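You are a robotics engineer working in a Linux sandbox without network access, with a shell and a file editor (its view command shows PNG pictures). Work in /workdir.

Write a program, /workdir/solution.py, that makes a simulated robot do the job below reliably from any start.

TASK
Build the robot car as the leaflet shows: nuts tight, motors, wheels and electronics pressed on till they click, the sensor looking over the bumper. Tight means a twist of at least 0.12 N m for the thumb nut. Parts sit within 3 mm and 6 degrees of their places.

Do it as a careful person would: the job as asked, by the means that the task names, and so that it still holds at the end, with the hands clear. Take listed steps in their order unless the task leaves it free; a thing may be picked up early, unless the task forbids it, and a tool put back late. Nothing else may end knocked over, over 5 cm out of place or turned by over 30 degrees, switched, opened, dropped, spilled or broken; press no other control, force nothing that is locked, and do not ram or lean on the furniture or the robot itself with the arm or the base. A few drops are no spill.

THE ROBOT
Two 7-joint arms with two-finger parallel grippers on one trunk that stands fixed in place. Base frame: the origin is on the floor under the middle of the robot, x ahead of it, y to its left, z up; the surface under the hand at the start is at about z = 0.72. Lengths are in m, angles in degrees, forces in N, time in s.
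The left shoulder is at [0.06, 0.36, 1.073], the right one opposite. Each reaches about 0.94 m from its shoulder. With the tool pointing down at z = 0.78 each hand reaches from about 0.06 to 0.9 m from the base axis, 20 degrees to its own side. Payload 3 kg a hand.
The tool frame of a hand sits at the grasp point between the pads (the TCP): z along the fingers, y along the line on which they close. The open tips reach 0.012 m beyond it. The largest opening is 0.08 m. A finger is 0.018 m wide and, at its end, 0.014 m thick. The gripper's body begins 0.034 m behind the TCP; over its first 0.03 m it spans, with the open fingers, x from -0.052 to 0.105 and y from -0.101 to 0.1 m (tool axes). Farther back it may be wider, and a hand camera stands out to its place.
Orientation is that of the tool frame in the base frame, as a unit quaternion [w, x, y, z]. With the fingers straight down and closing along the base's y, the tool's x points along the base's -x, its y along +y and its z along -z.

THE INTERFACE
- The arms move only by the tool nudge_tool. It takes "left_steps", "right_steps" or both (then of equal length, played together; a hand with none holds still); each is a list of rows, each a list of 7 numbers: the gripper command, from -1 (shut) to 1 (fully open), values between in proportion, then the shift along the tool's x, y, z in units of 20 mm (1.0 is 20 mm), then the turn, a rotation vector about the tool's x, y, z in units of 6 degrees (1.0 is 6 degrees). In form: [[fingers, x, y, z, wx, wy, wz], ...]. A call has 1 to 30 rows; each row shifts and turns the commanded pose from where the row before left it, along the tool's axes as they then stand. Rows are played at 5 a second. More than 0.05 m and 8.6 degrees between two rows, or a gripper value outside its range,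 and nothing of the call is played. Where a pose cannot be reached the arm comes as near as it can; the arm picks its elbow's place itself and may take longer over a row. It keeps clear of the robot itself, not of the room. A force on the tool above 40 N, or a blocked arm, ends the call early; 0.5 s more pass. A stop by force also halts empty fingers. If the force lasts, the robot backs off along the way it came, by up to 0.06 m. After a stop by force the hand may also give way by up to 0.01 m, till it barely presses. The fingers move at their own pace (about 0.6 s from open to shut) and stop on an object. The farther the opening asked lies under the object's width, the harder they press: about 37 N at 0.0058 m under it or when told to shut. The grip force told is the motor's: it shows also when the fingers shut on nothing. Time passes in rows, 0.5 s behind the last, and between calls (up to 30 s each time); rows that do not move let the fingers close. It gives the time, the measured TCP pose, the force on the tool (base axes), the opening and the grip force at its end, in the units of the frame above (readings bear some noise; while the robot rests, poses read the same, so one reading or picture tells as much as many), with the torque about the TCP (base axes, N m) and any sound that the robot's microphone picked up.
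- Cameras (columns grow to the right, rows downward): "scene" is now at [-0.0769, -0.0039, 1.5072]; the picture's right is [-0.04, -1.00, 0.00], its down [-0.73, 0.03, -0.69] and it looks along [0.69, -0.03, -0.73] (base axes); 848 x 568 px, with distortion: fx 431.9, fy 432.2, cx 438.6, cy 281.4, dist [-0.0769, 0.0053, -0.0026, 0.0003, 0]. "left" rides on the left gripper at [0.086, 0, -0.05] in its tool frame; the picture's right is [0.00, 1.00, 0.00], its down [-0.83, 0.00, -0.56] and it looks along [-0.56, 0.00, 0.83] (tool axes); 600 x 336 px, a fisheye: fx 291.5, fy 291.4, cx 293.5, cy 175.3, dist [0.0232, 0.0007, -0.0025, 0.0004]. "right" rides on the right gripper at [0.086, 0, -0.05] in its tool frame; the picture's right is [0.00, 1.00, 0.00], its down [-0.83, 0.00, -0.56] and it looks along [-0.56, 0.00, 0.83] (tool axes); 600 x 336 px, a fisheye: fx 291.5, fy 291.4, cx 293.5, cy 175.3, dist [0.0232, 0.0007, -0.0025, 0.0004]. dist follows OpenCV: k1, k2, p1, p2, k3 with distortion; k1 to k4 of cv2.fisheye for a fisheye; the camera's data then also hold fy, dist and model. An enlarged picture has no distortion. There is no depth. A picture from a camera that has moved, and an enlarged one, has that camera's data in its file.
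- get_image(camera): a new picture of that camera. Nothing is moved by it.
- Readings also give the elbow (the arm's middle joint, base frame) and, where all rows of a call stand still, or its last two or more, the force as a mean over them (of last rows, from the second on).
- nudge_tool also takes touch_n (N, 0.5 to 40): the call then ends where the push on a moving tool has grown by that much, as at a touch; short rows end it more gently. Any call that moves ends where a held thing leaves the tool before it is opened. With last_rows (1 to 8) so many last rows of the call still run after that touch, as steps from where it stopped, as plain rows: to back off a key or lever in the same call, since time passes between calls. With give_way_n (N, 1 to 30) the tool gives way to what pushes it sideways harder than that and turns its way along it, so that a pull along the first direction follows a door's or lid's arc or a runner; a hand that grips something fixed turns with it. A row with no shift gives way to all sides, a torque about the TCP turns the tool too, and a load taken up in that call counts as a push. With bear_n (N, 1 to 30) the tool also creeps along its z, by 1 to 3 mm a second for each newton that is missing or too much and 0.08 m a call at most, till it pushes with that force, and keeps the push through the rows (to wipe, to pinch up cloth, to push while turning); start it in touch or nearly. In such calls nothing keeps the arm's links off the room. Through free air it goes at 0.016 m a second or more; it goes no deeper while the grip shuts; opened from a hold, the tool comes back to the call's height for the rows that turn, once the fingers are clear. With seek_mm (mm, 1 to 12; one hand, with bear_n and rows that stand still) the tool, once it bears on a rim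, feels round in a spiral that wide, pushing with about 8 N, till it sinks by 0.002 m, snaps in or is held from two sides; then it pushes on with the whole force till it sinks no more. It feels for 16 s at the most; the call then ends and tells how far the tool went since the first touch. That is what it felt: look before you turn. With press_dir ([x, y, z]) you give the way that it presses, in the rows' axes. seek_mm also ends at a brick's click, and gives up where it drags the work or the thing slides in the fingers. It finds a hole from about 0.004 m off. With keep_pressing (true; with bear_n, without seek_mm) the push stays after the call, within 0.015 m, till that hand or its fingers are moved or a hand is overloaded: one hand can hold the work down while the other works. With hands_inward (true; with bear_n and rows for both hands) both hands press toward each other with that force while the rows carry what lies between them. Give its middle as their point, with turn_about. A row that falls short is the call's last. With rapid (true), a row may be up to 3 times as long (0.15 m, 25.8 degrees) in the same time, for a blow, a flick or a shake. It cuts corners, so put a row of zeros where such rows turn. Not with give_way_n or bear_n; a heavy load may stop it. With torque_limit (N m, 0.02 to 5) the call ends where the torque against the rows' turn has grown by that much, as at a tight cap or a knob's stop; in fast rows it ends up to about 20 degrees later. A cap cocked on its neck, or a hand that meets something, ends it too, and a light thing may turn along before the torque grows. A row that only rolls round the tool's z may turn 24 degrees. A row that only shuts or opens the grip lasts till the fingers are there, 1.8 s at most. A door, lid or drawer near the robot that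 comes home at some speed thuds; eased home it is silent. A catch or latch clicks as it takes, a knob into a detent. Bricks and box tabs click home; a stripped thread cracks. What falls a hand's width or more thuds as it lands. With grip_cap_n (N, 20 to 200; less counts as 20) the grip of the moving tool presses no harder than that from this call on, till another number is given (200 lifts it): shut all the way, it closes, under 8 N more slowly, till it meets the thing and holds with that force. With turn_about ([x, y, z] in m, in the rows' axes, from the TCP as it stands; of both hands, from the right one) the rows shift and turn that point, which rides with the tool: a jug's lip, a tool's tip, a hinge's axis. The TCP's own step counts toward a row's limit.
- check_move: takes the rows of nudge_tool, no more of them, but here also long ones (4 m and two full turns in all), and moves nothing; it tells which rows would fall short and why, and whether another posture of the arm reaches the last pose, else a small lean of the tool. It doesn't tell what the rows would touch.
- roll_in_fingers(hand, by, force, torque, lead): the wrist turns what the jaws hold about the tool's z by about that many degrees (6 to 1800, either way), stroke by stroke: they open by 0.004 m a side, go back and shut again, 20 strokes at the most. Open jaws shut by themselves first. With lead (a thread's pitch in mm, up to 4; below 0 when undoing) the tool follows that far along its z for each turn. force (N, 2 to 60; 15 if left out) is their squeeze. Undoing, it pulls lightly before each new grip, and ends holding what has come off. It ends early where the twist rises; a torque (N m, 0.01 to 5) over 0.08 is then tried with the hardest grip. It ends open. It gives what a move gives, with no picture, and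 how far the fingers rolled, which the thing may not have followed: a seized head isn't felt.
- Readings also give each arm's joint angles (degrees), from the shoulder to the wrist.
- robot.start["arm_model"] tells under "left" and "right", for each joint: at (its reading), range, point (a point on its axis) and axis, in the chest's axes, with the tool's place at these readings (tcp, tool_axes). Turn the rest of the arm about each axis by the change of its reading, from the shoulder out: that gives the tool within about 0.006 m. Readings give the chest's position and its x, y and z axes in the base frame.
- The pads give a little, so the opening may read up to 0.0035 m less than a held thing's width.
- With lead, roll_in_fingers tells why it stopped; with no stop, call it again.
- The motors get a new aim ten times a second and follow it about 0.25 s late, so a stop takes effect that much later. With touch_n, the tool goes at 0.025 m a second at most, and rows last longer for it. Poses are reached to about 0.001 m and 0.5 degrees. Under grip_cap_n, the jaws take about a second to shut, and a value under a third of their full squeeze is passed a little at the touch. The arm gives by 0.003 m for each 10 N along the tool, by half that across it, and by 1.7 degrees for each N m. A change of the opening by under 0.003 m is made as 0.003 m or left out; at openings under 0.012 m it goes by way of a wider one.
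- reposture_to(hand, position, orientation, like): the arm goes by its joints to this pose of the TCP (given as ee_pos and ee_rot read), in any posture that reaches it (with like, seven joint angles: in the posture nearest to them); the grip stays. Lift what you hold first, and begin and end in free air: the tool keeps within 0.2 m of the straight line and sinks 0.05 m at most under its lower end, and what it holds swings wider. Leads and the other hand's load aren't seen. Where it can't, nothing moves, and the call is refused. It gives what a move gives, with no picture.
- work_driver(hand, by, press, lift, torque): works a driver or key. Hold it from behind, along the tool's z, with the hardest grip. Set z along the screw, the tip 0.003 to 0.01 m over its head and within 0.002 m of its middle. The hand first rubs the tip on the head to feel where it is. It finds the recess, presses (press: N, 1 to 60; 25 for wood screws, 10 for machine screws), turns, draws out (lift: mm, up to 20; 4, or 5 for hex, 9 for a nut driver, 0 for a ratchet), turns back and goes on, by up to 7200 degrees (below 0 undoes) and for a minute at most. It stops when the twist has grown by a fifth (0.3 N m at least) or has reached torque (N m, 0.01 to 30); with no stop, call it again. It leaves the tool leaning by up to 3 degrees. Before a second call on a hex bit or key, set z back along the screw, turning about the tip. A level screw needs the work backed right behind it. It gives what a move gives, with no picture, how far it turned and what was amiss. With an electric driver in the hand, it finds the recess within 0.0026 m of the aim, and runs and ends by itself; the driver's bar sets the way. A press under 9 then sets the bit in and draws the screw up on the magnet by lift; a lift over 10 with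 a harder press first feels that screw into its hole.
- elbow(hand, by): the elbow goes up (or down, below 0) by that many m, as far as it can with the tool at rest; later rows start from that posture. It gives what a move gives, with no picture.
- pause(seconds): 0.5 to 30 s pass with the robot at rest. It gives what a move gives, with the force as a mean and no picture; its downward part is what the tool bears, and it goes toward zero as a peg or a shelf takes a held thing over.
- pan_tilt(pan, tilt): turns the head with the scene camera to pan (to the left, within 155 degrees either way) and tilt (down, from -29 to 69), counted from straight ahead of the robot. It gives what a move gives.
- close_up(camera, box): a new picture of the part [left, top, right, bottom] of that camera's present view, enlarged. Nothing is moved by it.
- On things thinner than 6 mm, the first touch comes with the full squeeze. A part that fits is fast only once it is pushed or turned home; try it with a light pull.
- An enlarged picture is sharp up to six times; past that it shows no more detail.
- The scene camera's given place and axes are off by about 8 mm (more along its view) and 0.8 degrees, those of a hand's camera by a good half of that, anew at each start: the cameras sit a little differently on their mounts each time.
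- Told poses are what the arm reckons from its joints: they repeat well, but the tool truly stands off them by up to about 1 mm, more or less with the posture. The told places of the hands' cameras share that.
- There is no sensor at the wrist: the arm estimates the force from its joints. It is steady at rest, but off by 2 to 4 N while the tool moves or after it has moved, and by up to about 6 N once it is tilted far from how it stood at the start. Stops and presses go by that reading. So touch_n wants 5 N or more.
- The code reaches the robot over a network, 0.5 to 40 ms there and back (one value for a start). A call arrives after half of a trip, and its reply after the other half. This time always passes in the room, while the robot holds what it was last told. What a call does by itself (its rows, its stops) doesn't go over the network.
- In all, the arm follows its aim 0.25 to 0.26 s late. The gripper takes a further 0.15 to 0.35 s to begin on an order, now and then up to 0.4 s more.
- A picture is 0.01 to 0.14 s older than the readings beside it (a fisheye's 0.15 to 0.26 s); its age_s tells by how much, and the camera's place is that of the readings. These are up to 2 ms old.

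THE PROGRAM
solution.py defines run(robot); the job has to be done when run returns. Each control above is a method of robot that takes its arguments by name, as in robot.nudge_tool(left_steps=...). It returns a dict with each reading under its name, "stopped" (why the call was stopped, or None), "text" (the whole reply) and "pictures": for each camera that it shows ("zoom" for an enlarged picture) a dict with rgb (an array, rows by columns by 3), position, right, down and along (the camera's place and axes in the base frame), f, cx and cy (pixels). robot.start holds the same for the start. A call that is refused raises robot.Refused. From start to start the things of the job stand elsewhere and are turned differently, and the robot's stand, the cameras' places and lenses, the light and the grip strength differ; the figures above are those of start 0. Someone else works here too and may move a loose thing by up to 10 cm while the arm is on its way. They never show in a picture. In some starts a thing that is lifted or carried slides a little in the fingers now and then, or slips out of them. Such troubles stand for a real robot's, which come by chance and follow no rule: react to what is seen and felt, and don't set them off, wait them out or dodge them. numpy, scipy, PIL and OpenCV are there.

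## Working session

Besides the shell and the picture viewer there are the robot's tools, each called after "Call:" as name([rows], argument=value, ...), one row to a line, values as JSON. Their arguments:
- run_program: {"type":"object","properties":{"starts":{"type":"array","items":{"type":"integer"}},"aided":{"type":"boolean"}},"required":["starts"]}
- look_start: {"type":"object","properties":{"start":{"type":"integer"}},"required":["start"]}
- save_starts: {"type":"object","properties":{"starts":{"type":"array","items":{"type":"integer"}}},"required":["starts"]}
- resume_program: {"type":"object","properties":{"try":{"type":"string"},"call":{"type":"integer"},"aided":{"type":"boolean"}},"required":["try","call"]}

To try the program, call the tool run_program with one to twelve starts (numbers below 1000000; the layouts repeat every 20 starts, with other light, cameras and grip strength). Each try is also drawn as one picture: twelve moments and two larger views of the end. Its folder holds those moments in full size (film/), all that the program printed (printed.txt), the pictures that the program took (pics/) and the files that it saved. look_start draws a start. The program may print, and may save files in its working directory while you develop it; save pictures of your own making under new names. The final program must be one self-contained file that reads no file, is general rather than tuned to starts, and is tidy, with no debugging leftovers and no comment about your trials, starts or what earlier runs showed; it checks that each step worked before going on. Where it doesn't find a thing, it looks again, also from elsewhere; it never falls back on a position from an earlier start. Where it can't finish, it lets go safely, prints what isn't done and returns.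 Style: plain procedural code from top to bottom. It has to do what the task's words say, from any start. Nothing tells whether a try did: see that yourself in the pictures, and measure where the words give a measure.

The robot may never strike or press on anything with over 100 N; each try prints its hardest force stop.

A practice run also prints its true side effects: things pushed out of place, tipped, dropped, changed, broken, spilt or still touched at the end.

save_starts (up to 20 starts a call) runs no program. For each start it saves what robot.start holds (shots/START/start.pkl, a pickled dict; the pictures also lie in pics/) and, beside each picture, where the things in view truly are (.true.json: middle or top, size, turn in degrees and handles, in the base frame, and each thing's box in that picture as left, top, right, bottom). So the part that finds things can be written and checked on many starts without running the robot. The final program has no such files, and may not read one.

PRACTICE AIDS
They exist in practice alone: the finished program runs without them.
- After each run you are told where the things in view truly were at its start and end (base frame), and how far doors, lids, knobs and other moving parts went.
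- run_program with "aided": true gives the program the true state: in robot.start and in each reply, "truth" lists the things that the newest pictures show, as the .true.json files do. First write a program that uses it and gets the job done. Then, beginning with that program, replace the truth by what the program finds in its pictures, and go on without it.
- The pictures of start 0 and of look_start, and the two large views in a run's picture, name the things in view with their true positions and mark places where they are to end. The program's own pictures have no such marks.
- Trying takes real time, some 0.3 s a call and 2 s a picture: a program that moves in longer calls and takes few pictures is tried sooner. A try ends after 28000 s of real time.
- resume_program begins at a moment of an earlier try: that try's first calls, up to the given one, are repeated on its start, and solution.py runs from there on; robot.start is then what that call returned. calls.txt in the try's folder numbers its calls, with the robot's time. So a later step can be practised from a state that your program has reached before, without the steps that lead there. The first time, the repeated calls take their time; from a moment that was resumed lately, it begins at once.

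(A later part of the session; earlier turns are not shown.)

```bash
cd /workdir; cat src/d_find.py
```

```text
# ---------------------------------------------------------------- finding the car and the parts

SHOWN = 0.35  # the least agreement at which a head picture counts as showing a part

# Ranges of hue, saturation and value once the picture is balanced so that the mat has MAT_COLOUR.
MAT_COLOUR = np.array([85, 125, 170], np.float32)
COLOURS = {
    "orange": ((4, 28), (0.55, 1), (110, 999)), "yellow": ((52, 105), (0.22, 1), (80, 999)),
    "brass": ((33, 52), (0.5, 1), (80, 215)), "black": ((0, 360), (0, 1), (0, 84)),
    "blue": ((212, 238), (0.62, 1), (50, 999)), "white": ((0, 360), (0, 0.25), (110, 999)),
    "green": ((125, 185), (0.22, 1), (20, 130)), "purple": ((250, 325), (0.15, 1), (15, 110)),
    "red": ((0, 12), (0.55, 1), (100, 999)), "mat": ((195, 222), (0.3, 0.62), (60, 999)),
    "plate": ((6, 28), (0.4, 1), (60, 999)), "wood": ((28, 50), (0.2, 0.5), (90, 999)),
}


def colour_mask(view, colour):
    """The pixels of that colour, once the camera's flattening of highlights and its colour cast are taken out."""
    if "hsv" not in view:
        rgb = cv2.GaussianBlur(view["rgb"].astype(np.float32), (0, 0), 1)
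        rgb /= (1 - (rgb / 263) ** 6) ** (1 / 6)
        bluish = (rgb[..., 2] > 1.15 * rgb[..., 0] + 5) & (rgb[..., 1] > 60)
        mat = np.median(rgb[bluish], axis=0) if bluish.mean() > 0.01 else MAT_COLOUR
        view["hsv"] = cv2.cvtColor(rgb * MAT_COLOUR / mat, cv2.COLOR_RGB2HSV)
    return cv2.inRange(view["hsv"], *np.array(COLOURS[colour], float).T.copy()) > 0


def silhouette(view, shape, pose):
    mask = np.zeros(view["image"].shape[:2], np.uint8)
    pixels = project(view, apply(pose, np.vstack(shape["corners"]))).round().astype(np.int32)
    for piece in np.split(pixels, np.cumsum([len(corners) for corners in shape["corners"][:-1]], dtype=int)):
        cv2.fillConvexPoly(mask, cv2.convexHull(piece), 1)
    return mask > 0


def colour_spots(mask, size, count):
    """The pixels round which the mask is densest for a thing of that radius in pixels, best first."""
    scale = min(1.0, 5 / size)
    small = cv2.resize(mask.astype(np.float32), None, fx=scale, fy=scale, interpolation=cv2.INTER_AREA)
    dense = cv2.GaussianBlur(small, (0, 0), 0.45 * size * scale) - cv2.GaussianBlur(small, (0, 0), 1.1 * size * scale)
    rows, columns = np.nonzero((dense > 0.015) & (dense == cv2.dilate(dense, np.ones((5, 5)))))
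    order = np.argsort(-dense[rows, columns])[:count]
    return (np.c_[columns, rows][order] + 0.5) / scale - 0.5


def headings(kind):
    """Turns about the upright, close enough together for the search."""
    return [about("z", angle) for angle in np.arange(0, PARTS[kind]["period"], 6)]


def sight_chassis(view, guess, reach):
    """The chassis near the guess in a picture whose camera may be well off its told place, as (agreement, pose)."""
    shape, spread = SHAPES["chassis"], (20, 20, 20, 1, 1, 3)
    for depth, turns in ((6, (-3, 0, 3)), (2, (0,))):
        flat = levelled(guess, guess[2, 3])
        guesses = [stepped(flat, (0, 0, k * depth, 0, 0, turn)) for k in range(-4, 5) for turn in turns]
        guess = fit([view], shape, locate(view, shape, guesses, spread, reach, 3)[1], spread)
    return agreement(view, shape, guess), guess


def find_chassis():
    """The chassis as the head camera sees it; the head looks about if it has to."""
    pan, tilt = now["head"]
    for aside in (0, 35, -35):
        if aside:
            call("pan_tilt", pan=pan + aside, tilt=tilt)
        wide = now["wide"]["scene"] = call("get_image", camera="scene")["pictures"]["scene"]
        whole = view_of(wide, camera_pose(wide), np.eye(4))
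        for spot in colour_spots(colour_mask(whole, "orange"), 30, 3):
            middle = frame(ray_point(whole, spot, mat_height() + PLATE_OVER_MAT))
            view = snap("scene", apply(middle, box(-110, 110, -110, 110, 0, 1)), 25)
            rough = search(view, SHAPES["chassis"], [middle @ turn for turn in headings("chassis")], 50)[0]
            match, pose = max((sight_chassis(view, rough @ about("z", a), 35) for a in (0, 180)), key=lambda f: f[0])
            if match > 0.4:
                return view, pose
    raise Trouble("the chassis was not found")


def calibrate_hand(hand, car):
    """Looks at the chassis from several sides to learn how the camera sits. Gives the chassis' pose."""
    side, ahead, sightings = SIDE[hand], frame(car[:3, 3]), []
    for x, y, z, yaw in ((-70, 20, 170, 0), (-70, 120, 150, 0), (20, 70, 150, -80), (-10, 40, 160, -140),
                         (-70, -30, 160, 40), (-70, -90, 150, 0), (-120, 10, 115, 0)):
        travel(hand, within_reach(hand, ahead @ frame((x, y * side, z), (0, 0, yaw * side)) @ DOWN))
        view = look(hand, apply(car, SHAPES["chassis"]["points"]), margin=15 if sightings else 45)
        match, seen = sight_chassis(view, car, 30 if sightings else 50)
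        if match > 0.4:
            car = car if sightings else levelled(seen, seen[2, 3])
            sightings.append((view, seen))
    if len(sightings) < 5:
        raise Trouble(f"the {hand} camera did not see the chassis well enough")
    car, now["mount"][hand] = fit_mount(sightings, car, (20, 20, 20, 0.1, 0.1, 5), (8, 8, 8, 0.6, 0.6, 0.6))
    return car


def feel_plate(hand, car):
    """The height of the chassis' plate by a light touch. Upright views leave it open how high a camera sits."""
    over = placed(DOWN, apply(car, (8, 0, 12)))
    now["opening"][hand] = 20
    travel(hand, lifted(over, 25))
    touched = move(hand, lifted(over, -20), pace=2, touch_n=6)["stopped"]
    if touched:
        press(hand, -UP, 4)
    height = now["tool"][hand][2, 3] - 12
    withdraw(hand)
    if not touched or abs(height - car[2, 3]) > 16:
        raise Trouble(f"the {hand} hand did not feel the chassis")
    return height


def find_mat(car):
    """The mat under the chassis, with its x ahead."""
    height = car[2, 3] - PLATE_OVER_MAT
    view = snap("scene", box(-260, 260, -420, 420, 0, 1) + np.r_[car[:2, 3], height], 0)
    mask = cv2.morphologyEx(colour_mask(view, "mat").astype(np.uint8), cv2.MORPH_OPEN, np.ones((7, 7)))
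    for contour in cv2.findContours(mask, cv2.RETR_EXTERNAL, cv2.CHAIN_APPROX_SIMPLE)[0]:
        rim = [ray_point(view, pixel, height)[:2] for pixel in cv2.convexHull(contour)[:, 0]]
        middle, size, angle = cv2.minAreaRect(np.float32(rim))
        if np.allclose(sorted(size), (MAT[1] - MAT[0], MAT[3] - MAT[2]), atol=25):
            return frame((*middle, height), UP * ((angle + 45) % 90 - 45))
    raise Trouble("the mat was not found")


def calibrate():
    """Brings the three cameras and both arms to agree on where the chassis is."""
    park_both()
    view, seen = find_chassis()
    near, far = sorted(HANDS, key=lambda hand: stretch(hand, placed(DOWN, seen[:3, 3])))
    cars = {far: calibrate_hand(far, seen)}
    cars[near] = calibrate_hand(near, cars[far])
    height = feel_plate(near, cars[near])
    for hand, lens in now["lens"].items():
        now["mount"][hand] = inv(lens) @ frame(UP * (cars[hand][2, 3] - height)) @ lens @ now["mount"][hand]
    apart = step_between(cars[near], cars[far])
    if norm(apart[:2]) > 8:
        raise Trouble("the hands disagree on where the chassis is")
    car = levelled(stepped(cars[near], apart / 2), height)
    now["mount"]["scene"] = fit_mount([(view, seen)], car, [0.01] * 6, (10, 10, 20, 1, 1, 1))[1]
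    park_both()
    now["mat"] = find_mat(car)
    now["things"] = [dict(kind="chassis", pose=car, on=None, fast=True)]


def follow_car():
    """Finds the chassis anew, with all that is on it, in case it has been pushed."""
    chassis = now["things"][0]
    was = chassis["pose"]
    car = combined([(SHAPES[thing["kind"]], inv(was) @ pose_of(thing)) for thing in now["things"] if thing["fast"]])
    view = snap("scene", apply(was, box(-210, 210, -190, 190, 0, 80)), 0)
    guesses = [was @ about("z", angle) for angle in range(-45, 46, 3)]
    match, pose = locate(view, car, guesses, (5, 5, 0.01, 0.01, 0.01, 3), 110, 3)
    if norm(step_between(was, pose)) > 5 and match > agreement(view, car, was) + 0.1:
        chassis["pose"] = levelled(pose, was[2, 3])


def floor_at(points, margin=0):
    """The height of the mat, or of the table beside it, under those points."""
    x, y, _ = apply(inv(now["mat"]), points).T
    beside = np.max([MAT[0] - x, x - MAT[1], MAT[2] - y, y - MAT[3]], axis=0) > MAT_RIM + margin
    return mat_height() - MAT_OVER_TABLE * beside


def overview():
    """Two pictures of the mat's halves from the head."""
    return [snap("scene", apply(now["mat"], box(-205, 165, -30 * side, 350 * side, 0, 48)), 0) for side in (1, -1)]


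def faced(kind, pose):
    """Of the poses in which the part looks the same, the one that is turned most like the car. A wheel stands with
    its hub toward the car."""
    period = PARTS[kind]["period"]
    local = inv(now["mat"]) @ pose
    heading = turn_of(local)[2] + 180 * (kind == "wheel" and local[1, 3] < 0)
    return pose @ about("z", -period * np.round(heading / period))


def unexplained(view, kind, margin):
    """The places within margin of the mat where the part's colour shows and belongs to no known thing."""
    shape, part = SHAPES[kind], PARTS[kind]
    height = part["stands"] + shape["middle"][2]
    free = np.zeros(view["rgb"].shape[:2], np.uint8)
    region = level(outline(MAT[0] - margin, MAT[1] - 5, MAT[2] - margin, MAT[3] + margin), height)
    cv2.fillConvexPoly(free, project(view, apply(now["mat"], region)).astype(np.int32), 1)
    view["blockers"] = blockers()
    for other, pose, _ in view["blockers"]:
        free[silhouette(view, other, pose)] = 0
    mask = colour_mask(view, part["colour"]) & (cv2.erode(free, np.ones((5, 5))) > 0)
    spots = colour_spots(mask, shape["radius"] / pixel_size(view, shape, now["mat"]), 6)
    return [ray_point(view, spot, floor_at(ray_point(view, spot, mat_height() + height)) + height) for spot in spots]


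def shows(view, kind, pose):
    """How well a head picture shows a part of that kind in that pose; 0 where the colours are wrong."""
    shape, part = SHAPES[kind], PARTS[kind]
    inside = silhouette(view, shape, pose)
    wanted = [(part["colour"], part["share"])] + [(part.get("band"), 0.04)] * ("band" in part)
    coloured = all(colour_mask(view, colour)[inside].sum() > share * inside.sum() for colour, share in wanted)
    framed = in_picture(view, project(view, apply(pose, shape["points"]))).mean()
    return agreement(view, shape, pose) * framed * coloured


def find_standing(views, kind, margin):
    """The best sighting of an upright part of that kind that is not a known thing, or None."""
    shape, found, spread = SHAPES[kind], [(SHOWN, None)], (5, 5, 0.3, 0.1, 0.1, 4)
    for view in views:
        for middle in unexplained(view, kind, margin):
            guesses = [frame(middle) @ turn @ frame(-shape["middle"]) for turn in headings(kind)]
            pose = locate(view, shape, guesses, spread, 5 + shape["radius"] / 2, 4)[1]
            turned = locate(view, shape, [pose @ frame(shape["middle"] * (2, 2, 0), UP * 180)], spread, 8)[1]
            found += [(shows(view, kind, pose), faced(kind, pose)) for pose in (pose, turned)
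                      if not among(pose, now["things"][1:])]
    return max(found, key=lambda f: f[0])[1]


def loose(kind=None):
    """The known parts that are not on the car, of one kind or of all."""
    return [thing for thing in now["things"] if not thing["fast"] and kind in (None, thing["kind"])]


def missing(kind):
    return COUNT.get(kind, 1) - sum(thing["kind"] == kind for thing in now["things"])


def note(kind, pose):
    if pose is not None:
        now["things"].append(dict(kind=kind, pose=pose, on=None, fast=False))
    return pose is not None


def forget(things):
    now["things"] = [thing for thing in now["things"] if not any(thing is other for other in things)]


def among(pose, things):
    return any(norm((pose - pose_of(thing))[:3, 3]) < 12 for thing in things)


def still_there(views, thing):
    shape = SHAPES[thing["kind"]]
    views = [dict(view, blockers=blockers(thing)) for view in views]
    poses = [fit([view], shape, pose_of(thing), (2, 2, 0.3, 0.1, 0.1, 1), 2) for view in views]
    return any(shows(view, thing["kind"], pose) > SHOWN for view, pose in zip(views, poses))


def find_parts():
    """Finds from the head the parts that are not on the car and not where they were, and gives the pictures. A part
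    that the head makes out nowhere is taken to be where it was."""
    views = overview()
    unseen = [thing for thing in loose() if not still_there(views, thing)]
    forget(unseen)
    for margin, kind in itertools.product((10, 120), list(PARTS)[1:]):
        while missing(kind) and note(kind, find_standing(views, kind, margin)):
            pass
    for thing in unseen:
        if missing(thing["kind"]) and not among(pose_of(thing), loose(thing["kind"])):
            now["things"].append(thing)
    if not now["holders"]:
        now["holders"] = [(SHAPES[PARTS[thing["kind"]]["holder"]], thing["pose"]) for thing in loose()
                          if "holder" in PARTS[thing["kind"]]]
    return views


# ---------------------------------------------------------------- finding a part that has fallen

def look_round(point, reach):
    """Pictures from three sides of all within reach of the point."""
    x, y, _ = apply(inv(now["mat"]), point)
    spot = apply(now["mat"], (min(x, MAT[1] - 20), y, max(108 + reach / 2, CLEARANCE + 12)))
    hand = min(HANDS, key=lambda hand: stretch(hand, placed(DOWN, spot)))
    off, heading = twist(hand, placed(DOWN, spot))
    top = mat_height() + skyline(None)[tuple(cells(point))] + 30
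    now["opening"][hand], views = 80, []
    for turn in (-100, 0, 100):
        travel(hand, within_reach(hand, frame(spot, UP * (heading - off + turn)) @ DOWN @ frame((10, 0, 0))))
        views.append(look(hand, rod(*point[:2], [(mat_height(), reach), (top, reach)]), margin=0))
    return views


def all_turns(kind):
    """Orientations about 15 degrees apart that cover all ways in which the part can lie."""
    k = np.arange(180) + 0.5
    leans = [about("z", 137.508 * i) @ about("y", np.degrees(np.arccos(1 - i / 90))) for i in k]
    if kind == "wheel":
        return [lean @ about("x", 90) for lean in leans]
    return [lean @ about("z", spin) for lean in leans for spin in range(0, PARTS[kind]["period"], 15)]


def likeness(view, kind, point):
    """The view as a coarse map of how likely each pixel shows that part, from -1 to 1."""
    colour = PARTS[kind]["colour"]
    likely = np.where(colour_mask(view, colour), 1, 0.4)
    for thing in now["things"][1:]:
        alike = PARTS[thing["kind"]]["colour"] == colour
        likely[silhouette(view, SHAPES[thing["kind"]], pose_of(thing)) & (alike | (likely < 1))] = -0.3
    for backdrop in ("mat", "plate", "wood"):
        likely[colour_mask(view, backdrop)] = -1
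    scale = 20 * pixel_size(view, SHAPES[kind], frame(point)) / SHAPES[kind]["radius"]
    image = cv2.resize(likely.astype(np.float32), None, fx=scale, fy=scale, interpolation=cv2.INTER_AREA)
    return dict(view, image=image, f=view["f"] * scale, centre=(view["centre"] + 0.5) * scale - 0.5)


def likely_places(maps, shape, point, reach, count):
    """The places round the point where all maps show a blob of the shape's size."""
    span = np.arange(-reach, reach + 1, 3)
    grid = np.array(list(itertools.product(span, span, range(-15, 120, 3)))) + np.r_[point[:2], mat_height()]
    score = 0
    for view in maps:
        dense = cv2.GaussianBlur(np.pad(np.maximum(view["image"], 0), 1), (0, 0), 8, borderType=cv2.BORDER_CONSTANT)
        column, row = np.clip(project(view, grid) + 1.5, 0, np.array(dense.shape[::-1]) - 1).astype(int).T
        score = score + np.sqrt(dense[row, column])
    for _ in range(count):
        yield grid[score.argmax()]
        score[norm(grid - grid[score.argmax()], axis=1) < shape["radius"]] = 0


def match_silhouettes(maps, shape, turns, middle):
    """Each of those orientations at the place near the middle where it covers the likeliest pixels, best first."""
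    shifts = np.array(list(itertools.product(range(-10, 11), repeat=3))) * shape["radius"] / 16
    windows = []
    for view in maps:
        centre = project(view, middle)
        patch = cv2.warpAffine(view["image"], np.c_[np.eye(2), 45 - centre], (91, 91))
        template = dict(view, image=np.zeros((51, 51)), centre=view["centre"] + 25 - centre)
        column, row = np.clip(project(view, middle + shifts) - centre + 20.5, 0, 40).astype(int).T
        windows.append((patch, template, row * 41 + column))
    found = []
    for turn in turns:
        pose = frame(middle) @ turn @ frame(-shape["middle"])
        score = sum(cv2.matchTemplate(patch, silhouette(template, shape, pose).astype(np.float32), cv2.TM_CCORR).take(at)
                    for patch, template, at in windows)
        found.append((score.max(), frame(shifts[score.argmax()]) @ pose))
    return [pose for _, pose in sorted(found, key=lambda f: -f[0])]


def find_lying(views, kind, point, reach):
    """The pose of a part near the point, however it lies, or None."""
    shape, best = SHAPES[kind], (0, 0, None)
    maps = [likeness(view, kind, point) for view in views]
    for middle in likely_places(maps, shape, point, reach, 3):
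        for pose in match_silhouettes(maps, shape, all_turns(kind), middle)[:30]:
            for distance in (shape["radius"] / 7, 1.5):
                pose = fit(views, shape, pose, (20,) * 6, distance)
            matches = [edge_matches(view, shape, pose) for view in views]
            usual = np.median([match.sum() / max(len(match), 50) for match in matches])
            found = (np.concatenate(matches) - 0.25).sum() * (usual > 0.3), usual, pose
            best = max(best, found, key=lambda f: f[0])
        if best[1] > 0.55:
            break
    return at_rest(kind, upright(kind, best[2])) if best[1] > 0.45 else None


def upright(kind, pose):
    """Of the poses in which a round or reversible part looks the same, the most upright."""
    if kind in ("spacer", "bumper") and lean_of(pose) > 90:
        pose = pose @ frame(2 * SHAPES[kind]["middle"], (180, 0, 0))
    x, y, z = pose[2, :3]
    if kind == "wheel":
        return pose @ about("y", np.degrees(np.arctan2(x, z)))
    return pose @ about("z", np.degrees(np.arctan2(y, x)) * (PARTS[kind]["period"] == 1))


def at_rest(kind, pose):
    """The pose made level and set on the floor, if it is nearly so."""
    pose = levelled(pose, pose[2, 3]) if lean_of(pose) < 3 else pose
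    points = apply(pose, SHAPES[kind]["points"])
    over = (points[:, 2] - floor_at(points)).min()
    return lifted(pose, -over) if over < 2.5 else pose


def inspect(kind, point):
    """Looks from close by for a part of that kind, other than the known ones, round the point. Its pose, or None."""
    point, reach = np.r_[point[:2], mat_height() + 20], 50 + SHAPES[kind]["radius"] / 2
    return find_lying(look_round(point, reach), kind, point, reach)


def find_again(kind, lost):
    """Finds the parts anew, and with care the one of that kind that gave trouble: where the head makes out such a part,
    where it was last, where its colour shows, and round about."""
    last = [] if lost is None else [apply(pose_of(lost), SHAPES[kind]["middle"])]
    forget([lost])
    others = loose(kind)
    views = find_parts()
    sighted = [thing for thing in loose(kind) if not among(thing["pose"], others)]
    forget(sighted)
    leads = [thing["pose"][:3, 3] for thing in sighted] + last
    leads += [middle for view in views for middle in unexplained(view, kind, 120)[:2]]
    leads += [point + way for point in last for way in level(circle(0, 0, 95)[::4], 0)]
    while leads and missing(kind):
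        note(kind, inspect(kind, leads[0]))
        leads = [lead for lead in leads if norm((lead - leads[0])[:2]) > 30]
    now["things"] += sighted[:missing(kind)]
    if not loose(kind):
        raise Defeat(f"the {kind} was not found")
```

```bash
cd /workdir; cat src/e_plan.py src/f_handle.py
```

```text
# ---------------------------------------------------------------- choosing a grip

def gap(shape, pose, other, where):
    """Roughly how far apart two shapes are, up to 8 mm; below 0 where they overlap."""
    least = 8.0
    if norm(apply(pose, shape["middle"]) - apply(where, other["middle"])) < shape["radius"] + other["radius"] + least:
        for first, second, relative in ((shape, other, inv(where) @ pose), (other, shape, inv(pose) @ where)):
            points = apply(relative, first["points"])
            for planes, corners in zip(second["solids"], second["corners"]):
                near = points[((points > corners.min(0) - least) & (points < corners.max(0) + least)).all(1)]
                least = (near @ planes[:, :3].T + planes[:, 3]).max(1).min(initial=least)
    return least


def obstacles(thing):
    """All but that thing, as (shape, pose)."""
    return [(SHAPES[other["kind"]], pose_of(other)) for other in now["things"] if other is not thing] + now["holders"]


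def has_room(thing, pose, grip, opening):
    """Whether the open hand, at that grip on the thing in that pose, is clear of the floor, the leaflet behind the mat
    and all things."""
    points = apply(pose @ grip, hand_points(opening))
    x, _, z = apply(inv(now["mat"]), points).T
    leaflet = LEAFLET_FOOT + LEAFLET_SLOPE * (z + MAT_OVER_TABLE)
    pairs = itertools.product(hand_shapes(pose @ grip, opening), obstacles(thing) + [(SHAPES[thing["kind"]], pose)])
    return (min((points[:, 2] - floor_at(points, 3)).min(), (leaflet - x).min()) > 0.8
            and all(gap(*part, *other) > 0.8 for part, other in pairs))


def grip_pose(grip, tilt, roll=0, bite=4):
    """The tool's pose in the part's axes. The part lies rolled about the line on which the fingers close, the tool is
    tilted about that line, and its lowest corner reaches under it by the bite."""
    x, tip, facing, _ = grip
    height = 12 * np.cos(np.radians(tilt)) + 8.75 * abs(np.sin(np.radians(tilt))) - bite
    return frame((x, 0, tip + 4), UP * facing) @ about("y", roll) @ frame(UP * height) @ DOWN @ about("y", tilt)


def strain(hand, tool, swing=0):
    """How awkward that pose is for the arm, if the tool also has to roll so far either way."""
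    if not all(reachable(hand, tool @ about("z", angle)) for angle in {-swing, 0, swing}):
        return np.inf
    across_body = (now["shoulder"][hand][1] - tool[1, 3]) * SIDE[hand]
    return 0.25 * max(stretch(hand, tool) - 660, 0) + 0.03 * abs(twist(hand, tool)[0]) + 0.01 * across_body


def plan(thing, start, goal, lean=30):
    """The hand, its grip in the part's axes, the width there and the goal (turned at will for a round part) that are
    easiest to reach and leave room for the fingers at both ends; None if there are none."""
    part, screwing, options, rooms = PARTS[thing["kind"]], thing["kind"] == "nut", [], {}
    tilts = () if lean_of(start) > 8 else (0,) if screwing else range(-lean, lean + 1, 5)
    for hand, tilt in itertools.product(HANDS, tilts):
        poses = {grip: grip_pose(grip, tilt) for grip in part["grips"]}
        taking = {grip: strain(hand, start @ pose) for grip, pose in poses.items()}
        putting = {grip: strain(hand, goal @ pose, SWING * screwing) for grip, pose in poses.items()
                   if not (screwing and grip[2] % 180)}
        options += [(taking[here] + putting[there] + abs(tilt) + abs(here[0]) + 3 * here[1], hand, tilt, here, there)
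                    for here in taking for there in putting if here == there or part["period"] == 1]
    for _, hand, tilt, here, there in sorted(option for option in options if option[0] < np.inf):
        for key, where, spare in (((0, here, tilt), start, 10), ((1, there, tilt), goal, 5)):
            if key not in rooms:
                rooms[key] = has_room(thing, where, grip_pose(*key[1:]), here[3] + spare)
        if rooms[0, here, tilt] and rooms[1, there, tilt]:
            return hand, grip_pose(here, tilt), here[3], goal @ about("z", there[2] - here[2])
    return None


def pinches(kind):
    """All grips on a part that may have fallen, each with the axes that it is given in. The last two close along the
    part's upright."""
    shape, spins = SHAPES[kind], range(0, 360, 15) if kind == "wheel" else (0,)
    endwise = [(frame(shape["middle"] * UP, (90, 0, 0)), grip) for grip in across(2 * shape["middle"][2], -4)]
    usual = [(about("y", spin), grip) for spin in spins for grip in PARTS[kind]["grips"]]
    return usual + endwise * (kind in ("nut", "spacer", "red motor", "blue motor"))


def releases(kind, facing, grip, width):
    """Ways to let go of a part on the mat, turned about the line on which the fingers close, as (cost, the part's lean
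    and height). It is best left about upright, else about flat on a side, and with the least fall."""
    hand = apply(grip, hand_points(width + 10))
    for side, off in itertools.product(range(0, 360, 90), range(-20, 21, 10)):
        lean = placed(about("y", side + off) @ inv(facing), 0)
        tilt = 180 - lean_of(lean @ grip)
        if tilt < 56:
            low = apply(lean, SHAPES[kind]["points"])[:, 2].min()
            fall = max(low + 1.5 - apply(lean, hand)[:, 2].min(), 0)
            yield 1.5 * lean_of(upright(kind, lean)) + 0.5 * abs(off) + 3 * fall + 0.3 * tilt, lifted(lean, fall - low)


def rightings(thing, start):
    """Ways to take the part from that pose and leave it as near upright as can be, the best first: the hand, its grip
    in the part's axes, the width there, and the part's lean and height when it is let go."""
    kind, options = thing["kind"], []
    lowest = apply(start, SHAPES[kind]["points"])[:, 2].min()
    for axes, grip in pinches(kind):
        facing = axes @ about("z", grip[2])
        x, y, z = (start @ facing)[2, :3]
        bite = min(apply(start @ axes, (grip[0], 0, grip[1] + 4))[2] - lowest - 1.5, 4)
        for tilt in range(-55, 56, 5) if abs(y) < 0.6 and bite > 1.4 else ():
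            pose = axes @ grip_pose(grip, tilt, np.degrees(np.arctan2(x, z)), bite)
            cost, end = min(releases(kind, facing, pose, grip[3]), key=lambda release: release[0])
            cost += 0.3 * abs(tilt) + 50 * abs(y) + grip[1]
            options += [(cost + strain(hand, start @ pose), hand, pose, grip[3], end) for hand in HANDS]
    for cost, hand, grip, width, end in sorted(options, key=lambda option: option[0]):
        if cost < np.inf and has_room(thing, start, grip, width + 10):
            yield hand, grip, width, end


def free_spots(hand, thing, grip, width, end):
    """Poses on the mat, with that lean and height, in which the hand can leave the part; the roomiest, nearest and
    easiest first."""
    heights, options = skyline(thing), []
    crowding = cv2.GaussianBlur(heights, (0, 0), 15)
    for point, heading in itertools.product(mat_grid(25), range(0, 360, 30)):
        spot = frame(point, UP * heading) @ end
        if not heights[tuple(cells(apply(spot, SHAPES[thing["kind"]]["points"][::3])).T)].any():
            far = norm(point - pose_of(thing)[:3, 3])
            options.append((2 * crowding[tuple(cells(point))] + far / 30 + strain(hand, spot @ grip), spot))
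    for cost, spot in sorted(options, key=lambda option: option[0])[:200]:
        if cost < np.inf and has_room(thing, spot, grip, width + 10):
            yield spot


def plan_relay(thing, goal):
    """A hand, a grip, its width and a pose on the mat that bring the part a step nearer to where it can be mounted."""
    kind, lean = thing["kind"], lean_of(thing["pose"])

    def better(pose):
        return lean_of(upright(kind, pose)) < max(lean - 55, 25)

    for hand, grip, width, end in itertools.islice(rightings(thing, thing["pose"]), 10):
        for spot in itertools.islice(free_spots(hand, thing, grip, width, end), 30):
            if (plan(thing, spot, goal, 15) if lean <= 8 else
                    better(spot) or better(next(rightings(thing, spot), [spot])[-1])):
                return hand, grip, width, spot
    raise Trouble(f"no hand can bring the {kind} to its place")


# ---------------------------------------------------------------- choosing a way

def mat_grid(step):
    """Points on the mat, well inside its edges."""
    xs, ys = (np.arange(low + 40, high - 39, step) for low, high in (MAT[:2], MAT[2:]))
    return apply(now["mat"], level(list(itertools.product(xs, ys)), 0))


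def cells(points):
    """The rows and columns of those points in a map of 3 mm cells round the mat's middle."""
    return np.clip((points[..., :2] - now["mat"][:2, 3]) / 3 + 160.5, 0, 319).astype(np.int32)


def skyline(thing):
    """A map of how far all but that thing stands over the mat, with 12 mm to spare all round. Only the free mat is 0."""
    def patch(points):
        return cv2.fillConvexPoly(np.zeros((320, 320), np.float32), cv2.convexHull(cells(points)[:, ::-1].copy()), 1)

    heights = 1 - patch(apply(now["mat"], level(outline(*MAT), 0)))
    for shape, pose in obstacles(thing):
        for corners in shape["corners"]:
            points = apply(pose, corners)
            heights = np.maximum(heights, patch(points) * np.float32(points[:, 2].max() - mat_height()))
    return cv2.dilate(heights, cv2.getStructuringElement(cv2.MORPH_ELLIPSE, (9, 9)))


def carry(hand, thing, goal):
    """Brings a held part to that pose. The way is low and over as few things as can be, so that a fall does little
    harm."""
    heights, start, end = skyline(thing), now["tool"][hand], goal @ inv(thing["pose"])
    part = apply(thing["pose"], SHAPES[thing["kind"]]["points"])
    body = np.r_[part, hand_points(thing["width"])]
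    rim = apply(placed(end, 0), part[::len(part) // 40 + 1])

    def cost(via):
        legs = [np.linspace(pose[:3, 3], via, int(norm((via - pose[:3, 3])[:2]) / 5) + 1) for pose in (start, end)]
        under = heights[tuple(cells(np.vstack(legs)[:, None] + rim).T)].max(0)
        return (1 + 4 * (under > 0) + under / 20).sum()

    def height_for(tool):
        points = apply(tool, body)
        rise = max((heights[tuple(cells(points).T)] + 8 - points[:, 2]).max(),
                   OVER_LOOSE_PARTS - points[:len(part), 2].min())
        return tool[2, 3] + mat_height() + rise

    vias = (placed(end, np.r_[point[:2], end[2, 3]]) for point in sorted([end[:3, 3], *mat_grid(15)], key=cost))
    via = next((via for via in vias if strain(hand, via) <= strain(hand, end) + 10), end)
    poses = [start] + line(hand, start, via, 12) + line(hand, via, end, 12)
    levels = np.maximum.accumulate([max(height_for(pose), start[2, 3]) for pose in poses + [end]])[1:]
    go(hand, *[placed(pose, np.r_[pose[:2, 3], z]) for pose, z in zip(poses, levels)], end, pace=15)


# ---------------------------------------------------------------- measuring with a hand's camera

def measure(hand, thing, grip, within=200):
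    """Looks at the thing from two places over the tool's pose 'grip' (in the thing's axes) and gives its pose. Only
    what lies within that distance of the tool is pictured."""
    shape, pose = SHAPES[thing["kind"]], pose_of(thing)
    spread = (5, 5, 1.5, 0.3, 0.3, 0.01 if PARTS[thing["kind"]]["period"] == 1 else 4)
    focus = shape["points"][norm(shape["points"][:, :2] - grip[:2, 3], axis=1) < within]
    places = [aloft(pose @ grip @ frame((x, y, -100))) for x, y in ((-45, 0), (0, 60), (0, -60), (0, 0))]
    travel(hand, next((place for place in places if reachable(hand, place)), aloft(pose @ grip)))
    first = look(hand, apply(pose, focus), thing, 20)
    starts = search(first, shape, [stepped(pose, (0, 0, 0, 0, 0, a)) for a in (-4, 0, 4)], 20, 2) + [pose]
    match, seen = best_fit([first], shape, pose, spread, starts)
    if match > 0.25:
        cross(hand, backed(seen @ grip, 42))
        views = [first, look(hand, apply(seen, focus), thing)]
        match, seen = best_fit(views, shape, pose, spread, search(views[1], shape, [seen], 5) + [seen, pose])
        if match > 0.3 and min(agreement(view, shape, seen) for view in views) > 0.18:
            return seen
    raise Trouble(f"the {thing['kind']} is not where it was")


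def measure_held(hand, thing):
    """Corrects where the thing sits in the fingers. True if it was seen there."""
    shape, pose = SHAPES[thing["kind"]], pose_of(thing)
    view = look(hand, apply(pose, shape["points"]), thing)
    to_tool = inv(now["tool"][hand])
    view.update(eye=to_tool @ view["eye"], blockers=[(other, to_tool @ at, grow) for other, at, grow in view["blockers"]])
    held = fit([view], shape, thing["pose"], (0.5, 0.5, 0.3, 0.5, 1, 0.5), 1.5)
    guesses = [stepped(thing["pose"], (0, 0, z, 0, lean, 0)) for z in range(-3, 10, 2) for lean in range(-12, 13, 3)]
    match, slid = locate(view, shape, guesses, (2, 0.5, 2, 0.5, 3, 0.5), 6, 4)
    doubt = 0.04 + 0.01 * norm(step_between(held, slid)[:3])
    best = slid if match > agreement(view, shape, held) + doubt else held
    if agreement(view, shape, best) < 0.2:
        return False
    thing["pose"] = best
    return True


# ---------------------------------------------------------------- taking a part and putting it on

def take(hand, thing, grip, width):
    """Closes the fingers on the part."""
    now["opening"][hand] = min(width + 10, 80)
    thing["pose"] = measure(hand, thing, grip)
    goal = thing["pose"] @ grip
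    if move(hand, goal, pace=10, touch_n=9)["stopped"] or not settle(hand, goal):
        raise Trouble(f"the fingers met something beside the {thing['kind']}")
    set_opening(hand, 0)
    off = step_between(inv(grip), inv(now["tool"][hand]) @ thing["pose"])
    thing.update(on=hand, pose=stepped(inv(grip), off * (1, 0, 1, 0, 1, 0)), width=now["width"][hand])
    if abs(thing["width"] - width + 1) > 3 or not measure_held(hand, thing):
        let_go(hand, thing)
        raise Trouble(f"the fingers did not close well on the {thing['kind']}")


def let_go(hand, thing):
    thing.update(on=None, pose=pose_of(thing))
    set_opening(hand, thing["width"] + 6)


def put_down(hand, thing, spot):
    carry(hand, thing, lifted(spot, 12))
    measure_held(hand, thing)
    move(hand, spot @ inv(thing["pose"]), pace=2, touch_n=6)
    let_go(hand, thing)
    thing["pose"] = spot
    withdraw(hand)


def enter(hand, thing, seat, way):
    """Leads the part into its place with a light push. True if it went in, and did not stop on the rim."""
    part = PARTS[thing["kind"]]
    move(hand, frame(way * (part["lead"] + 5)) @ now["tool"][hand], pace=2, touch_n=8)
    for options in ({}, dict(seek_mm=4)):
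        press(hand, way, 8 if options else 5, **options)
        short = (seat - pose_of(thing))[:3, 3] @ way
        if "snap" in now["heard"] or short < part["rests"] + min((part["lead"] - part["rests"]) / 2, 2.5):
            return True
    return False


def click_home(hand, way):
    """Presses harder and harder till the click is heard, then eases off."""
    for force in (16, 20, 23, 26, 30, 30):
        if "snap" not in now["heard"]:
            press(hand, way, force)
    press(hand, way, 5)
    return "snap" in now["heard"]


def insert(hand, thing, seat):
    part = PARTS[thing["kind"]]
    way = -seat[:3, 1 if thing["kind"] == "wheel" else 2]
    ready = frame(-way * (part["lead"] + 3)) @ seat
    carry(hand, thing, lifted(ready, 12))
    for _ in range(3):
        if not measure_held(hand, thing):
            raise Trouble(f"the {thing['kind']} has shifted in the fingers")
        move(hand, ready @ inv(thing["pose"]), pace=6)
        settle(hand, ready @ inv(thing["pose"]))
        now["heard"] = ""
        if enter(hand, thing, seat, way) and (not part.get("clicks") or click_home(hand, way)):
            return
        move(hand, ready @ inv(thing["pose"]), lifted(ready, 12) @ inv(thing["pose"]), pace=3)
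    raise Trouble(f"the {thing['kind']} did not go home")


def holds_twist(hand, start, opening):
    """Turns the nut slowly with the hardest grip. True if that ends at the twist that counts as tight."""
    settle(hand, start)
    play(hand, [roll(opening, 5)] * 2 + [row(0)])
    stopped = play(hand, [roll(0, 4)] * 10, torque_limit=TIGHT)["stopped"]
    set_opening(hand, opening)
    return "torque" in str(stopped)


def screw_down(hand, nut, seat, grip):
    """Starts the nut that the hand holds on its stud, runs it down stroke by stroke and tightens it."""
    light, free = nut["width"] - 3, nut["width"] + 6
    stroke = [row(light)] + [roll(light, SWING / 1.5)] * 3 + [row(free)] + [roll(free, -SWING / 1.5)] * 3
    for _ in range(3):
        move(hand, seat @ about("z", -SWING) @ inv(seat) @ now["tool"][hand], rest=0, bear_n=5)
        let_go(hand, nut)
        for height in np.arange(PARTS["nut"]["rests"], -3, -3 * 2 * SWING / 360 * PITCH):
            start = lifted(seat, max(height, 0) + 0.5) @ about("z", SWING) @ grip
            if height < 0 and holds_twist(hand, start, free) and holds_twist(hand, start, free):
                return
            settle(hand, start)
            play(hand, stroke * 3)
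        settle(hand, lifted(seat, 3) @ grip)
        set_opening(hand, 0)
        if now["width"][hand] < light:
            raise Trouble("the nut has come off its stud")
    set_opening(hand, free)
    raise Defeat("a nut does not get tight")


def relay(thing, goal):
    """Moves a part that cannot be mounted as it lies to a better place on the mat, and stands it up if it can."""
    fallen = lean_of(thing["pose"]) > 8
    hand, grip, width, spot = plan_relay(thing, goal)
    take(hand, thing, grip, width)
    put_down(hand, thing, spot)
    if fallen:
        forget([thing])
        pose = inspect(thing["kind"], apply(spot, SHAPES[thing["kind"]]["middle"]))
        if pose is None:
            raise Trouble(f"the {thing['kind']} did not stay where it was put")
        thing["pose"] = pose
        now["things"].append(thing)


def mount(thing, host, seat):
    """Takes the part, puts it on its seat on the host and looks whether it is there."""
    kind, goal = thing["kind"], pose_of(host) @ seat
    for _ in range(5):
        route = plan(thing, thing["pose"], goal)
        if route:
            break
        relay(thing, goal)
    else:
        raise Trouble(f"the {kind} does not stand up")
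    hand, grip, width, goal = route
    seat = inv(pose_of(host)) @ goal
    seen = measure(hand, host, seat @ grip, 70)
    if host["on"] is None:
        host["pose"] = levelled(seen, host["pose"][2, 3])
    take(hand, thing, grip, width)
    insert(hand, thing, seen @ seat)
    if kind == "nut":
        screw_down(hand, thing, seen @ seat, grip)
    else:
        let_go(hand, thing)
    thing.update(on=host, pose=seat, fast=kind == "nut" or "clicks" in PARTS[kind])
    withdraw(hand)
    miss = step_between(seen @ seat, measure(hand, thing, grip))
    if norm(miss[:2]) > 2.5 or abs(miss[2]) > 3.5 or norm(miss[3:]) > 5:
        raise Trouble(f"the {kind} looks to be {norm(miss[:3]):.1f} mm and {norm(miss[3:]):.1f} degrees off its seat")
    thing["fast"] = True
```

```bash
cd /workdir; cat src/g_run.py; cat dev/mk.sh; cat dev/z_dev.py; cat dev/l.sh; cat /tmp/ed.py
```

```text
# ---------------------------------------------------------------- the job

def begin(robot):
    start, cameras = robot.start, HANDS + ("scene",)
    now.update(robot=robot, tool={}, width={}, joints={}, parked={}, opening={hand: 80.0 for hand in HANDS}, heard="",
               things=[], holders=[], mount={camera: np.eye(4) for camera in cameras}, wide=dict(start["pictures"]),
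               head=start["head pan, tilt"], mat=frame(UP * (TABLE + MAT_OVER_TABLE)))
    remember(start)
    now["lens"] = {hand: inv(now["tool"][hand]) @ camera_pose(now["wide"][hand]) for hand in HANDS}
    now["shoulder"] = {hand: 1000 * np.add(start["chest position"], start["arm_model"][hand]["point"][0])
                       for hand in HANDS}


def clear_hands():
    """Puts down what the hands still hold and takes them away."""
    for hand in HANDS:
        thing = held_by(hand)
        if thing is not None:
            end = frame(-UP * SHAPES[thing["kind"]]["points"][:, 2].min())
            spot = next(free_spots(hand, thing, inv(thing["pose"]), thing["width"], lifted(end, 1)), None)
            if spot is None:
                raise Defeat(f"there is no room to put the {thing['kind']} down")
            put_down(hand, thing, spot)
        elif aloft(now["tool"][hand])[2, 3] > now["tool"][hand][2, 3] + 42:
            withdraw(hand)
    park_both()


def survey():
    """Calibrates the cameras and finds the parts."""
    for _ in range(3):
        try:
            calibrate()
            return find_parts()
        except Trouble as trouble:
            print(f"{trouble}; looking again")
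    raise Defeat("the kit was not made out")


def do_step(kind, host_kind, seat):
    """One step of the leaflet. After a trouble the part is looked for again and the step begins anew."""
    host, thing = next(thing for thing in now["things"] if thing["kind"] == host_kind), None
    for attempt in range(6):
        try:
            if attempt or not loose(kind):
                clear_hands()
                follow_car()
                find_again(kind, thing)
            thing = min(loose(kind), key=lambda thing: norm((pose_of(thing) - pose_of(host) @ seat)[:3, 3]))
            return mount(thing, host, seat)
        except Trouble as trouble:
            print(f"{kind}: {trouble}")
            if thing is not None and thing["fast"]:
                return None
    raise Defeat(f"the {kind} could not be mounted")


def run(robot):
    begin(robot)
    steps = list(STEPS)
    try:
        survey()
        while steps:
            do_step(*steps[0])
            steps.pop(0)
    except (Trouble, Defeat, robot.Refused) as reason:
        print(f"Stopped: {reason}. Not done: {', '.join(kind for kind, _, _ in steps)}.")
    try:
        clear_hands()
    except (Trouble, Defeat, robot.Refused) as reason:
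        print(f"The hands may not be clear: {reason}.")
#!/bin/bash
# usage: mk.sh 'python statements appended'
cd /workdir; cat src/[a-y]_*.py dev/z_dev.py > solution.py; echo "$1" >> solution.py; python -c "exec(open('solution.py').read())"


# ======================================================== development hooks (not in the final program)
import os, pickle, time, traceback
np.set_printoptions(precision=2, suppress=True, linewidth=220)
DEV = dict(t=0, calls=0, views=[], step='cal', n=0)
def CAR(): return now['mat'] @ frame((24.5, 0, 28))
def v6(M): return np.r_[M[:3, 3], turn_of(M)]
def name_of(shape): return next((k for k, s in SHAPES.items() if s is shape), 'pads')
def short(t):
    for a, b in (("the force on the tool changed by as much as was asked; the commanded pose now lies on the row's line, as far along as the tool got", 'touch'), (' (right hand)', ''), (' (left hand)', '')): t = t.replace(a, b)
    return t
import builtins
_log = open('log.txt', 'w') if os.path.basename(os.getcwd()) != 'workdir' else None
def print(*a, **k):
    k.pop('file', None); k.pop('flush', None); builtins.print(*a, file=_log, flush=True, **k)
def call(control, **a):
    r = remember(getattr(now['robot'], control)(**a)); DEV['calls'] += 1; DEV['t'] = r.get('t', DEV.get('t')); DEV['truth'] = r.get('truth') or DEV.get('truth')
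    opts = {k: v for k, v in a.items() if not k.endswith('_steps') and k not in ('press_dir', 'camera', 'box', 'hand')}
    extra = [l for l in r['text'].split('\n') if not l.startswith(('t:', 'left_', 'right_', 'chest', 'head pan', 'left joints', 'right joints')) and l.strip()] if control not in ('close_up', 'get_image', 'check_move') else []
    h = a.get('hand') or next((k[:-6] for k in a if k.endswith('_steps')), None)
    if h and control != 'check_move' and (extra or r['stopped'] or (opts and VERBOSE) or VERBOSE > 1):
        held = next((t for t in now['things'] if t['on'] == h), None) if 'things' in now else None
        rel = step_between(DEV['goal'], pose_of(held)) if held is not None and 'goal' in DEV else v6(inv(CAR()) @ now['tool'][h])[:3]
        print(f"   #{DEV['calls']} {control[:5]} {opts} {rel} F{np.round(r.get(h + '_mean force', r[h + '_ft_force']), 1)} M{r[h + '_moment']} w{now['width'][h]:.1f} g{r[h + '_grasp_force']}", short(' | '.join(extra))[:CUT], flush=True)
    return r
_snap = snap
def snap(camera, points, margin=8):
    v = _snap(camera, points, margin); v['tag'] = f"{DEV['calls']:04d}_{camera[0]}"; v['camera'] = camera; v['fits'] = {}
    if camera in HANDS: v['tool'] = now['tool'][camera].copy(); v['width'] = now['width'][camera]
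    DEV['views'].append(v); return v
_fit = fit
def fit(views, shape, *a, **k):
    p = _fit(views, shape, *a, **k)
    for v in views: v.get('fits', {})[name_of(shape)] = (shape, p, v['eye'].copy())
    return p
def flush():
    os.makedirs('ov', exist_ok=True); keep = []
    for v in DEV['views']:
        im = (255 * (v['rgb'] / 255.) ** (1 / 1.2)).astype(np.uint8)
        items = [(s, p) for s, p, e in v['fits'].values()]
        if v['camera'] == 'scene' and len(items) > 1: items = [(SHAPES[t['kind']], pose_of(t)) for t in now['things']]; v['blockers'] = []
        for s, p in items:
            for x, y in visible_edges(v, s, p, 5)[1]: cv2.circle(im, (int(x * 8), int(y * 8)), 6, (0, 255, 0), -1, cv2.LINE_AA, 3)
        cv2.imwrite(f"ov/{v['tag']}_{DEV['step']}.jpg", im[..., ::-1], [1, 92])
        keep.append({**{k: v.get(k) for k in ('tag', 'camera', 'told', 'eye', 'f', 'centre', 'rgb', 'tool', 'width')}, 'fits': {k: f[1] for k, f in v['fits'].items()}, 'blockers': [(name_of(s), p, g) for s, p, g in v['blockers']]})
    if KEEP and keep: pickle.dump(keep, open(f"ov/views_{DEV['step']}_{keep[0]['tag'][:4]}.pkl", 'wb'))
    DEV['views'] = []
def checkpoint(tag):
    flush(); pickle.dump(dict(now={k: v for k, v in now.items() if k != 'robot'}, calls=DEV['calls']), open(f'state_{tag}.pkl', 'wb'))
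    print(f"== state {tag} at call {DEV['calls']} t={DEV.get('t')}", flush=True)
def traced(name, after):
    f = globals()[name]
    def g(*a, **k):
        r = f(*a, **k); after(r, *a, **k); return r
    globals()[name] = g
def agr(n, kind, pose):
    for v in DEV['views'][-n:]: v['fits'][kind] = (SHAPES[kind], pose, None)
    return [round(float(agreement(v, SHAPES[kind], pose)), 2) for v in DEV['views'][-n:]]
def lw(g): return f"facing {np.degrees(np.arctan2(-g[0, 1], g[1, 1])):.0f} tilt {180 - lean_of(g):.0f} at {g[:3, 3].round()}"
traced('take', lambda r, h, t, g, w: print('  took', t['kind'], h, lw(g), 'stretch %.0f' % stretch(h, now['tool'][h])))
_measure = measure
def measure(hand, thing, *a, **k):
    before = pose_of(thing); n = len(DEV['views'])
    try: r = _measure(hand, thing, *a, **k)
    except Trouble: print('  measure FAILED', thing['kind'], [round(float(agreement(v, *list(v['fits'].values())[-1][:2])), 2) for v in DEV['views'][n:] if v['fits']]); raise
    print('  measure', thing['kind'], step_between(before, r), agr(2, thing['kind'], r)); return r
_measure_held = measure_held
def measure_held(hand, thing, *a, **k):
    before = thing['pose']; r = _measure_held(hand, thing, *a, **k); DEV['views'][-1]['held'] = True
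    print('  held', thing['kind'], step_between(before, thing['pose']), agr(1, thing['kind'], thing['pose']), 'w%.1f' % now['width'][hand], '' if r else 'NOT SEEN'); return r
def truth_near(point, r=45):
    T = DEV.get('truth') or []
    return [(t['name'], (np.array(t['centre']) * 1000 - point).round().tolist(), t.get('tilt')) for t in T if 'centre' in t and norm(np.array(t['centre']) * 1000 - point) < r]
_find_lying = find_lying
def find_lying(views, kind, point, reach):
    t0 = time.time(); p = _find_lying(views, kind, point, reach)
    if p is None: print('  lying', kind, 'NONE at', apply(inv(CAR()), point).round(), truth_near(point, 70), '%.0fs' % (time.time() - t0))
    else:
        m = apply(p, SHAPES[kind]['middle']); print('  lying', kind, 'at', apply(inv(CAR()), m).round(), 'up', p[2, :3], 'lean %.0f' % lean_of(p), agr(3, kind, p), truth_near(m, 15), '%.0fs' % (time.time() - t0))
    return p
traced('plan_relay', lambda r, t, g: print('  relay', t['kind'], r[0], 'lean %.0f>%.0f' % (lean_of(t['pose']), lean_of(upright(t['kind'], r[3]))), 'tool %.0f>%.0f' % (180 - lean_of(t['pose'] @ r[1]), 180 - lean_of(r[3] @ r[1])), 'w', r[2], 'to', v6(inv(CAR()) @ r[3])[:3].round()))
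traced('feel_plate', lambda r, h, car: print('  feel', h, '%.2f' % r, 'seen %.2f' % car[2, 3]))
_carry = carry
def carry(hand, thing, goal):
    DEV['slip'] = SLIPS.pop(DEV['step'], None) if 'goal' in DEV else None
    try: return _carry(hand, thing, goal)
    finally: DEV['slip'] = None
_play = play
def play(hand, rows, **options):
    if DEV.get('slip') is not None:
        k = int(DEV.pop('slip') * (len(rows) - 3)); w = held_by(hand)['width']
        rows = rows[:k] + [[row(min(w + 6, 80))[0]] + r[1:] for r in rows[k:k + 3]] + [row(min(w + 6, 80))] + [row(0)] * 4
        print('  FORCED SLIP')
    return _play(hand, rows, **options)
SLIPS = {}
_insert = insert
def insert(hand, thing, seat, *a, **k):
    DEV['goal'] = seat
    try: return _insert(hand, thing, seat, *a, **k)
    finally: DEV.pop('goal')
traced('calibrate', lambda r: print('  car', v6(now['things'][0]['pose']), 'mat', v6(inv(now['things'][0]['pose']) @ now['mat']), *[f"\n  {c} mount {v6(now['mount'][c])}" for c in now['mount']]))
traced('find_parts', lambda r: print('  parts', '; '.join(f"{t['kind']} {v6(inv(CAR()) @ pose_of(t))[[0, 1, 5]].round().astype(int)}" for t in now['things'] if not t['fast'])))
def restore(robot, path):
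    S = pickle.load(open(path, 'rb')); now.update(joints={}, parked={}); now.update(S['now'], robot=robot); DEV['calls'] = S['calls']; remember(robot.start)
def run(robot):
    try:
        if RESUME: restore(robot, RESUME)
        else:
            begin(robot); survey()
        for k in range(FIRST, LAST):
            checkpoint(k); DEV['step'] = k; do_step(*STEPS[k])
            if SKIPNUT and k == 10: break
        checkpoint(LAST)
        if LAST == 19: clear_hands()
        if EXTRA: EXTRA()
    except Exception as e: print(traceback.format_exc()[-900:]); builtins.print('EXCEPTION at step', DEV['step'], e)
    flush()
SKIPNUT = False
RESUME, FIRST, LAST, VERBOSE, KEEP, EXTRA, CUT = None, 0, 19, 1, True, None, 400
#!/bin/bash
cd /workdir; grep -v "'touch_n': 9.*g0" ${2:-$(ls -d runs/* | tail -1)}/log.txt | sed 's/ M\[[^]]*\]//; s/  */ /g; s/\[ /[/g; s/ \]/]/g; s/nudge //' | cut -c1-${1:-150}
def sub(path, old, new, n=1):
    path='/workdir/'+path
    s=open(path).read(); assert s.count(old)>=1, (path, old); open(path,'w').write(s.replace(old,new) if n==0 else s.replace(old,new,n))
def between(path, a, b, new):
    path='/workdir/'+path
    s=open(path).read(); i=s.index(a); j=s.index(b,i) if b else len(s); open(path,'w').write(s[:i]+new+s[j:])
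A,Z,B,C,D,P,H,G=['src/%s.py'%n for n in 'a_shapes a_zparts b_vision c_robot d_find e_plan f_handle g_run'.split()]
```

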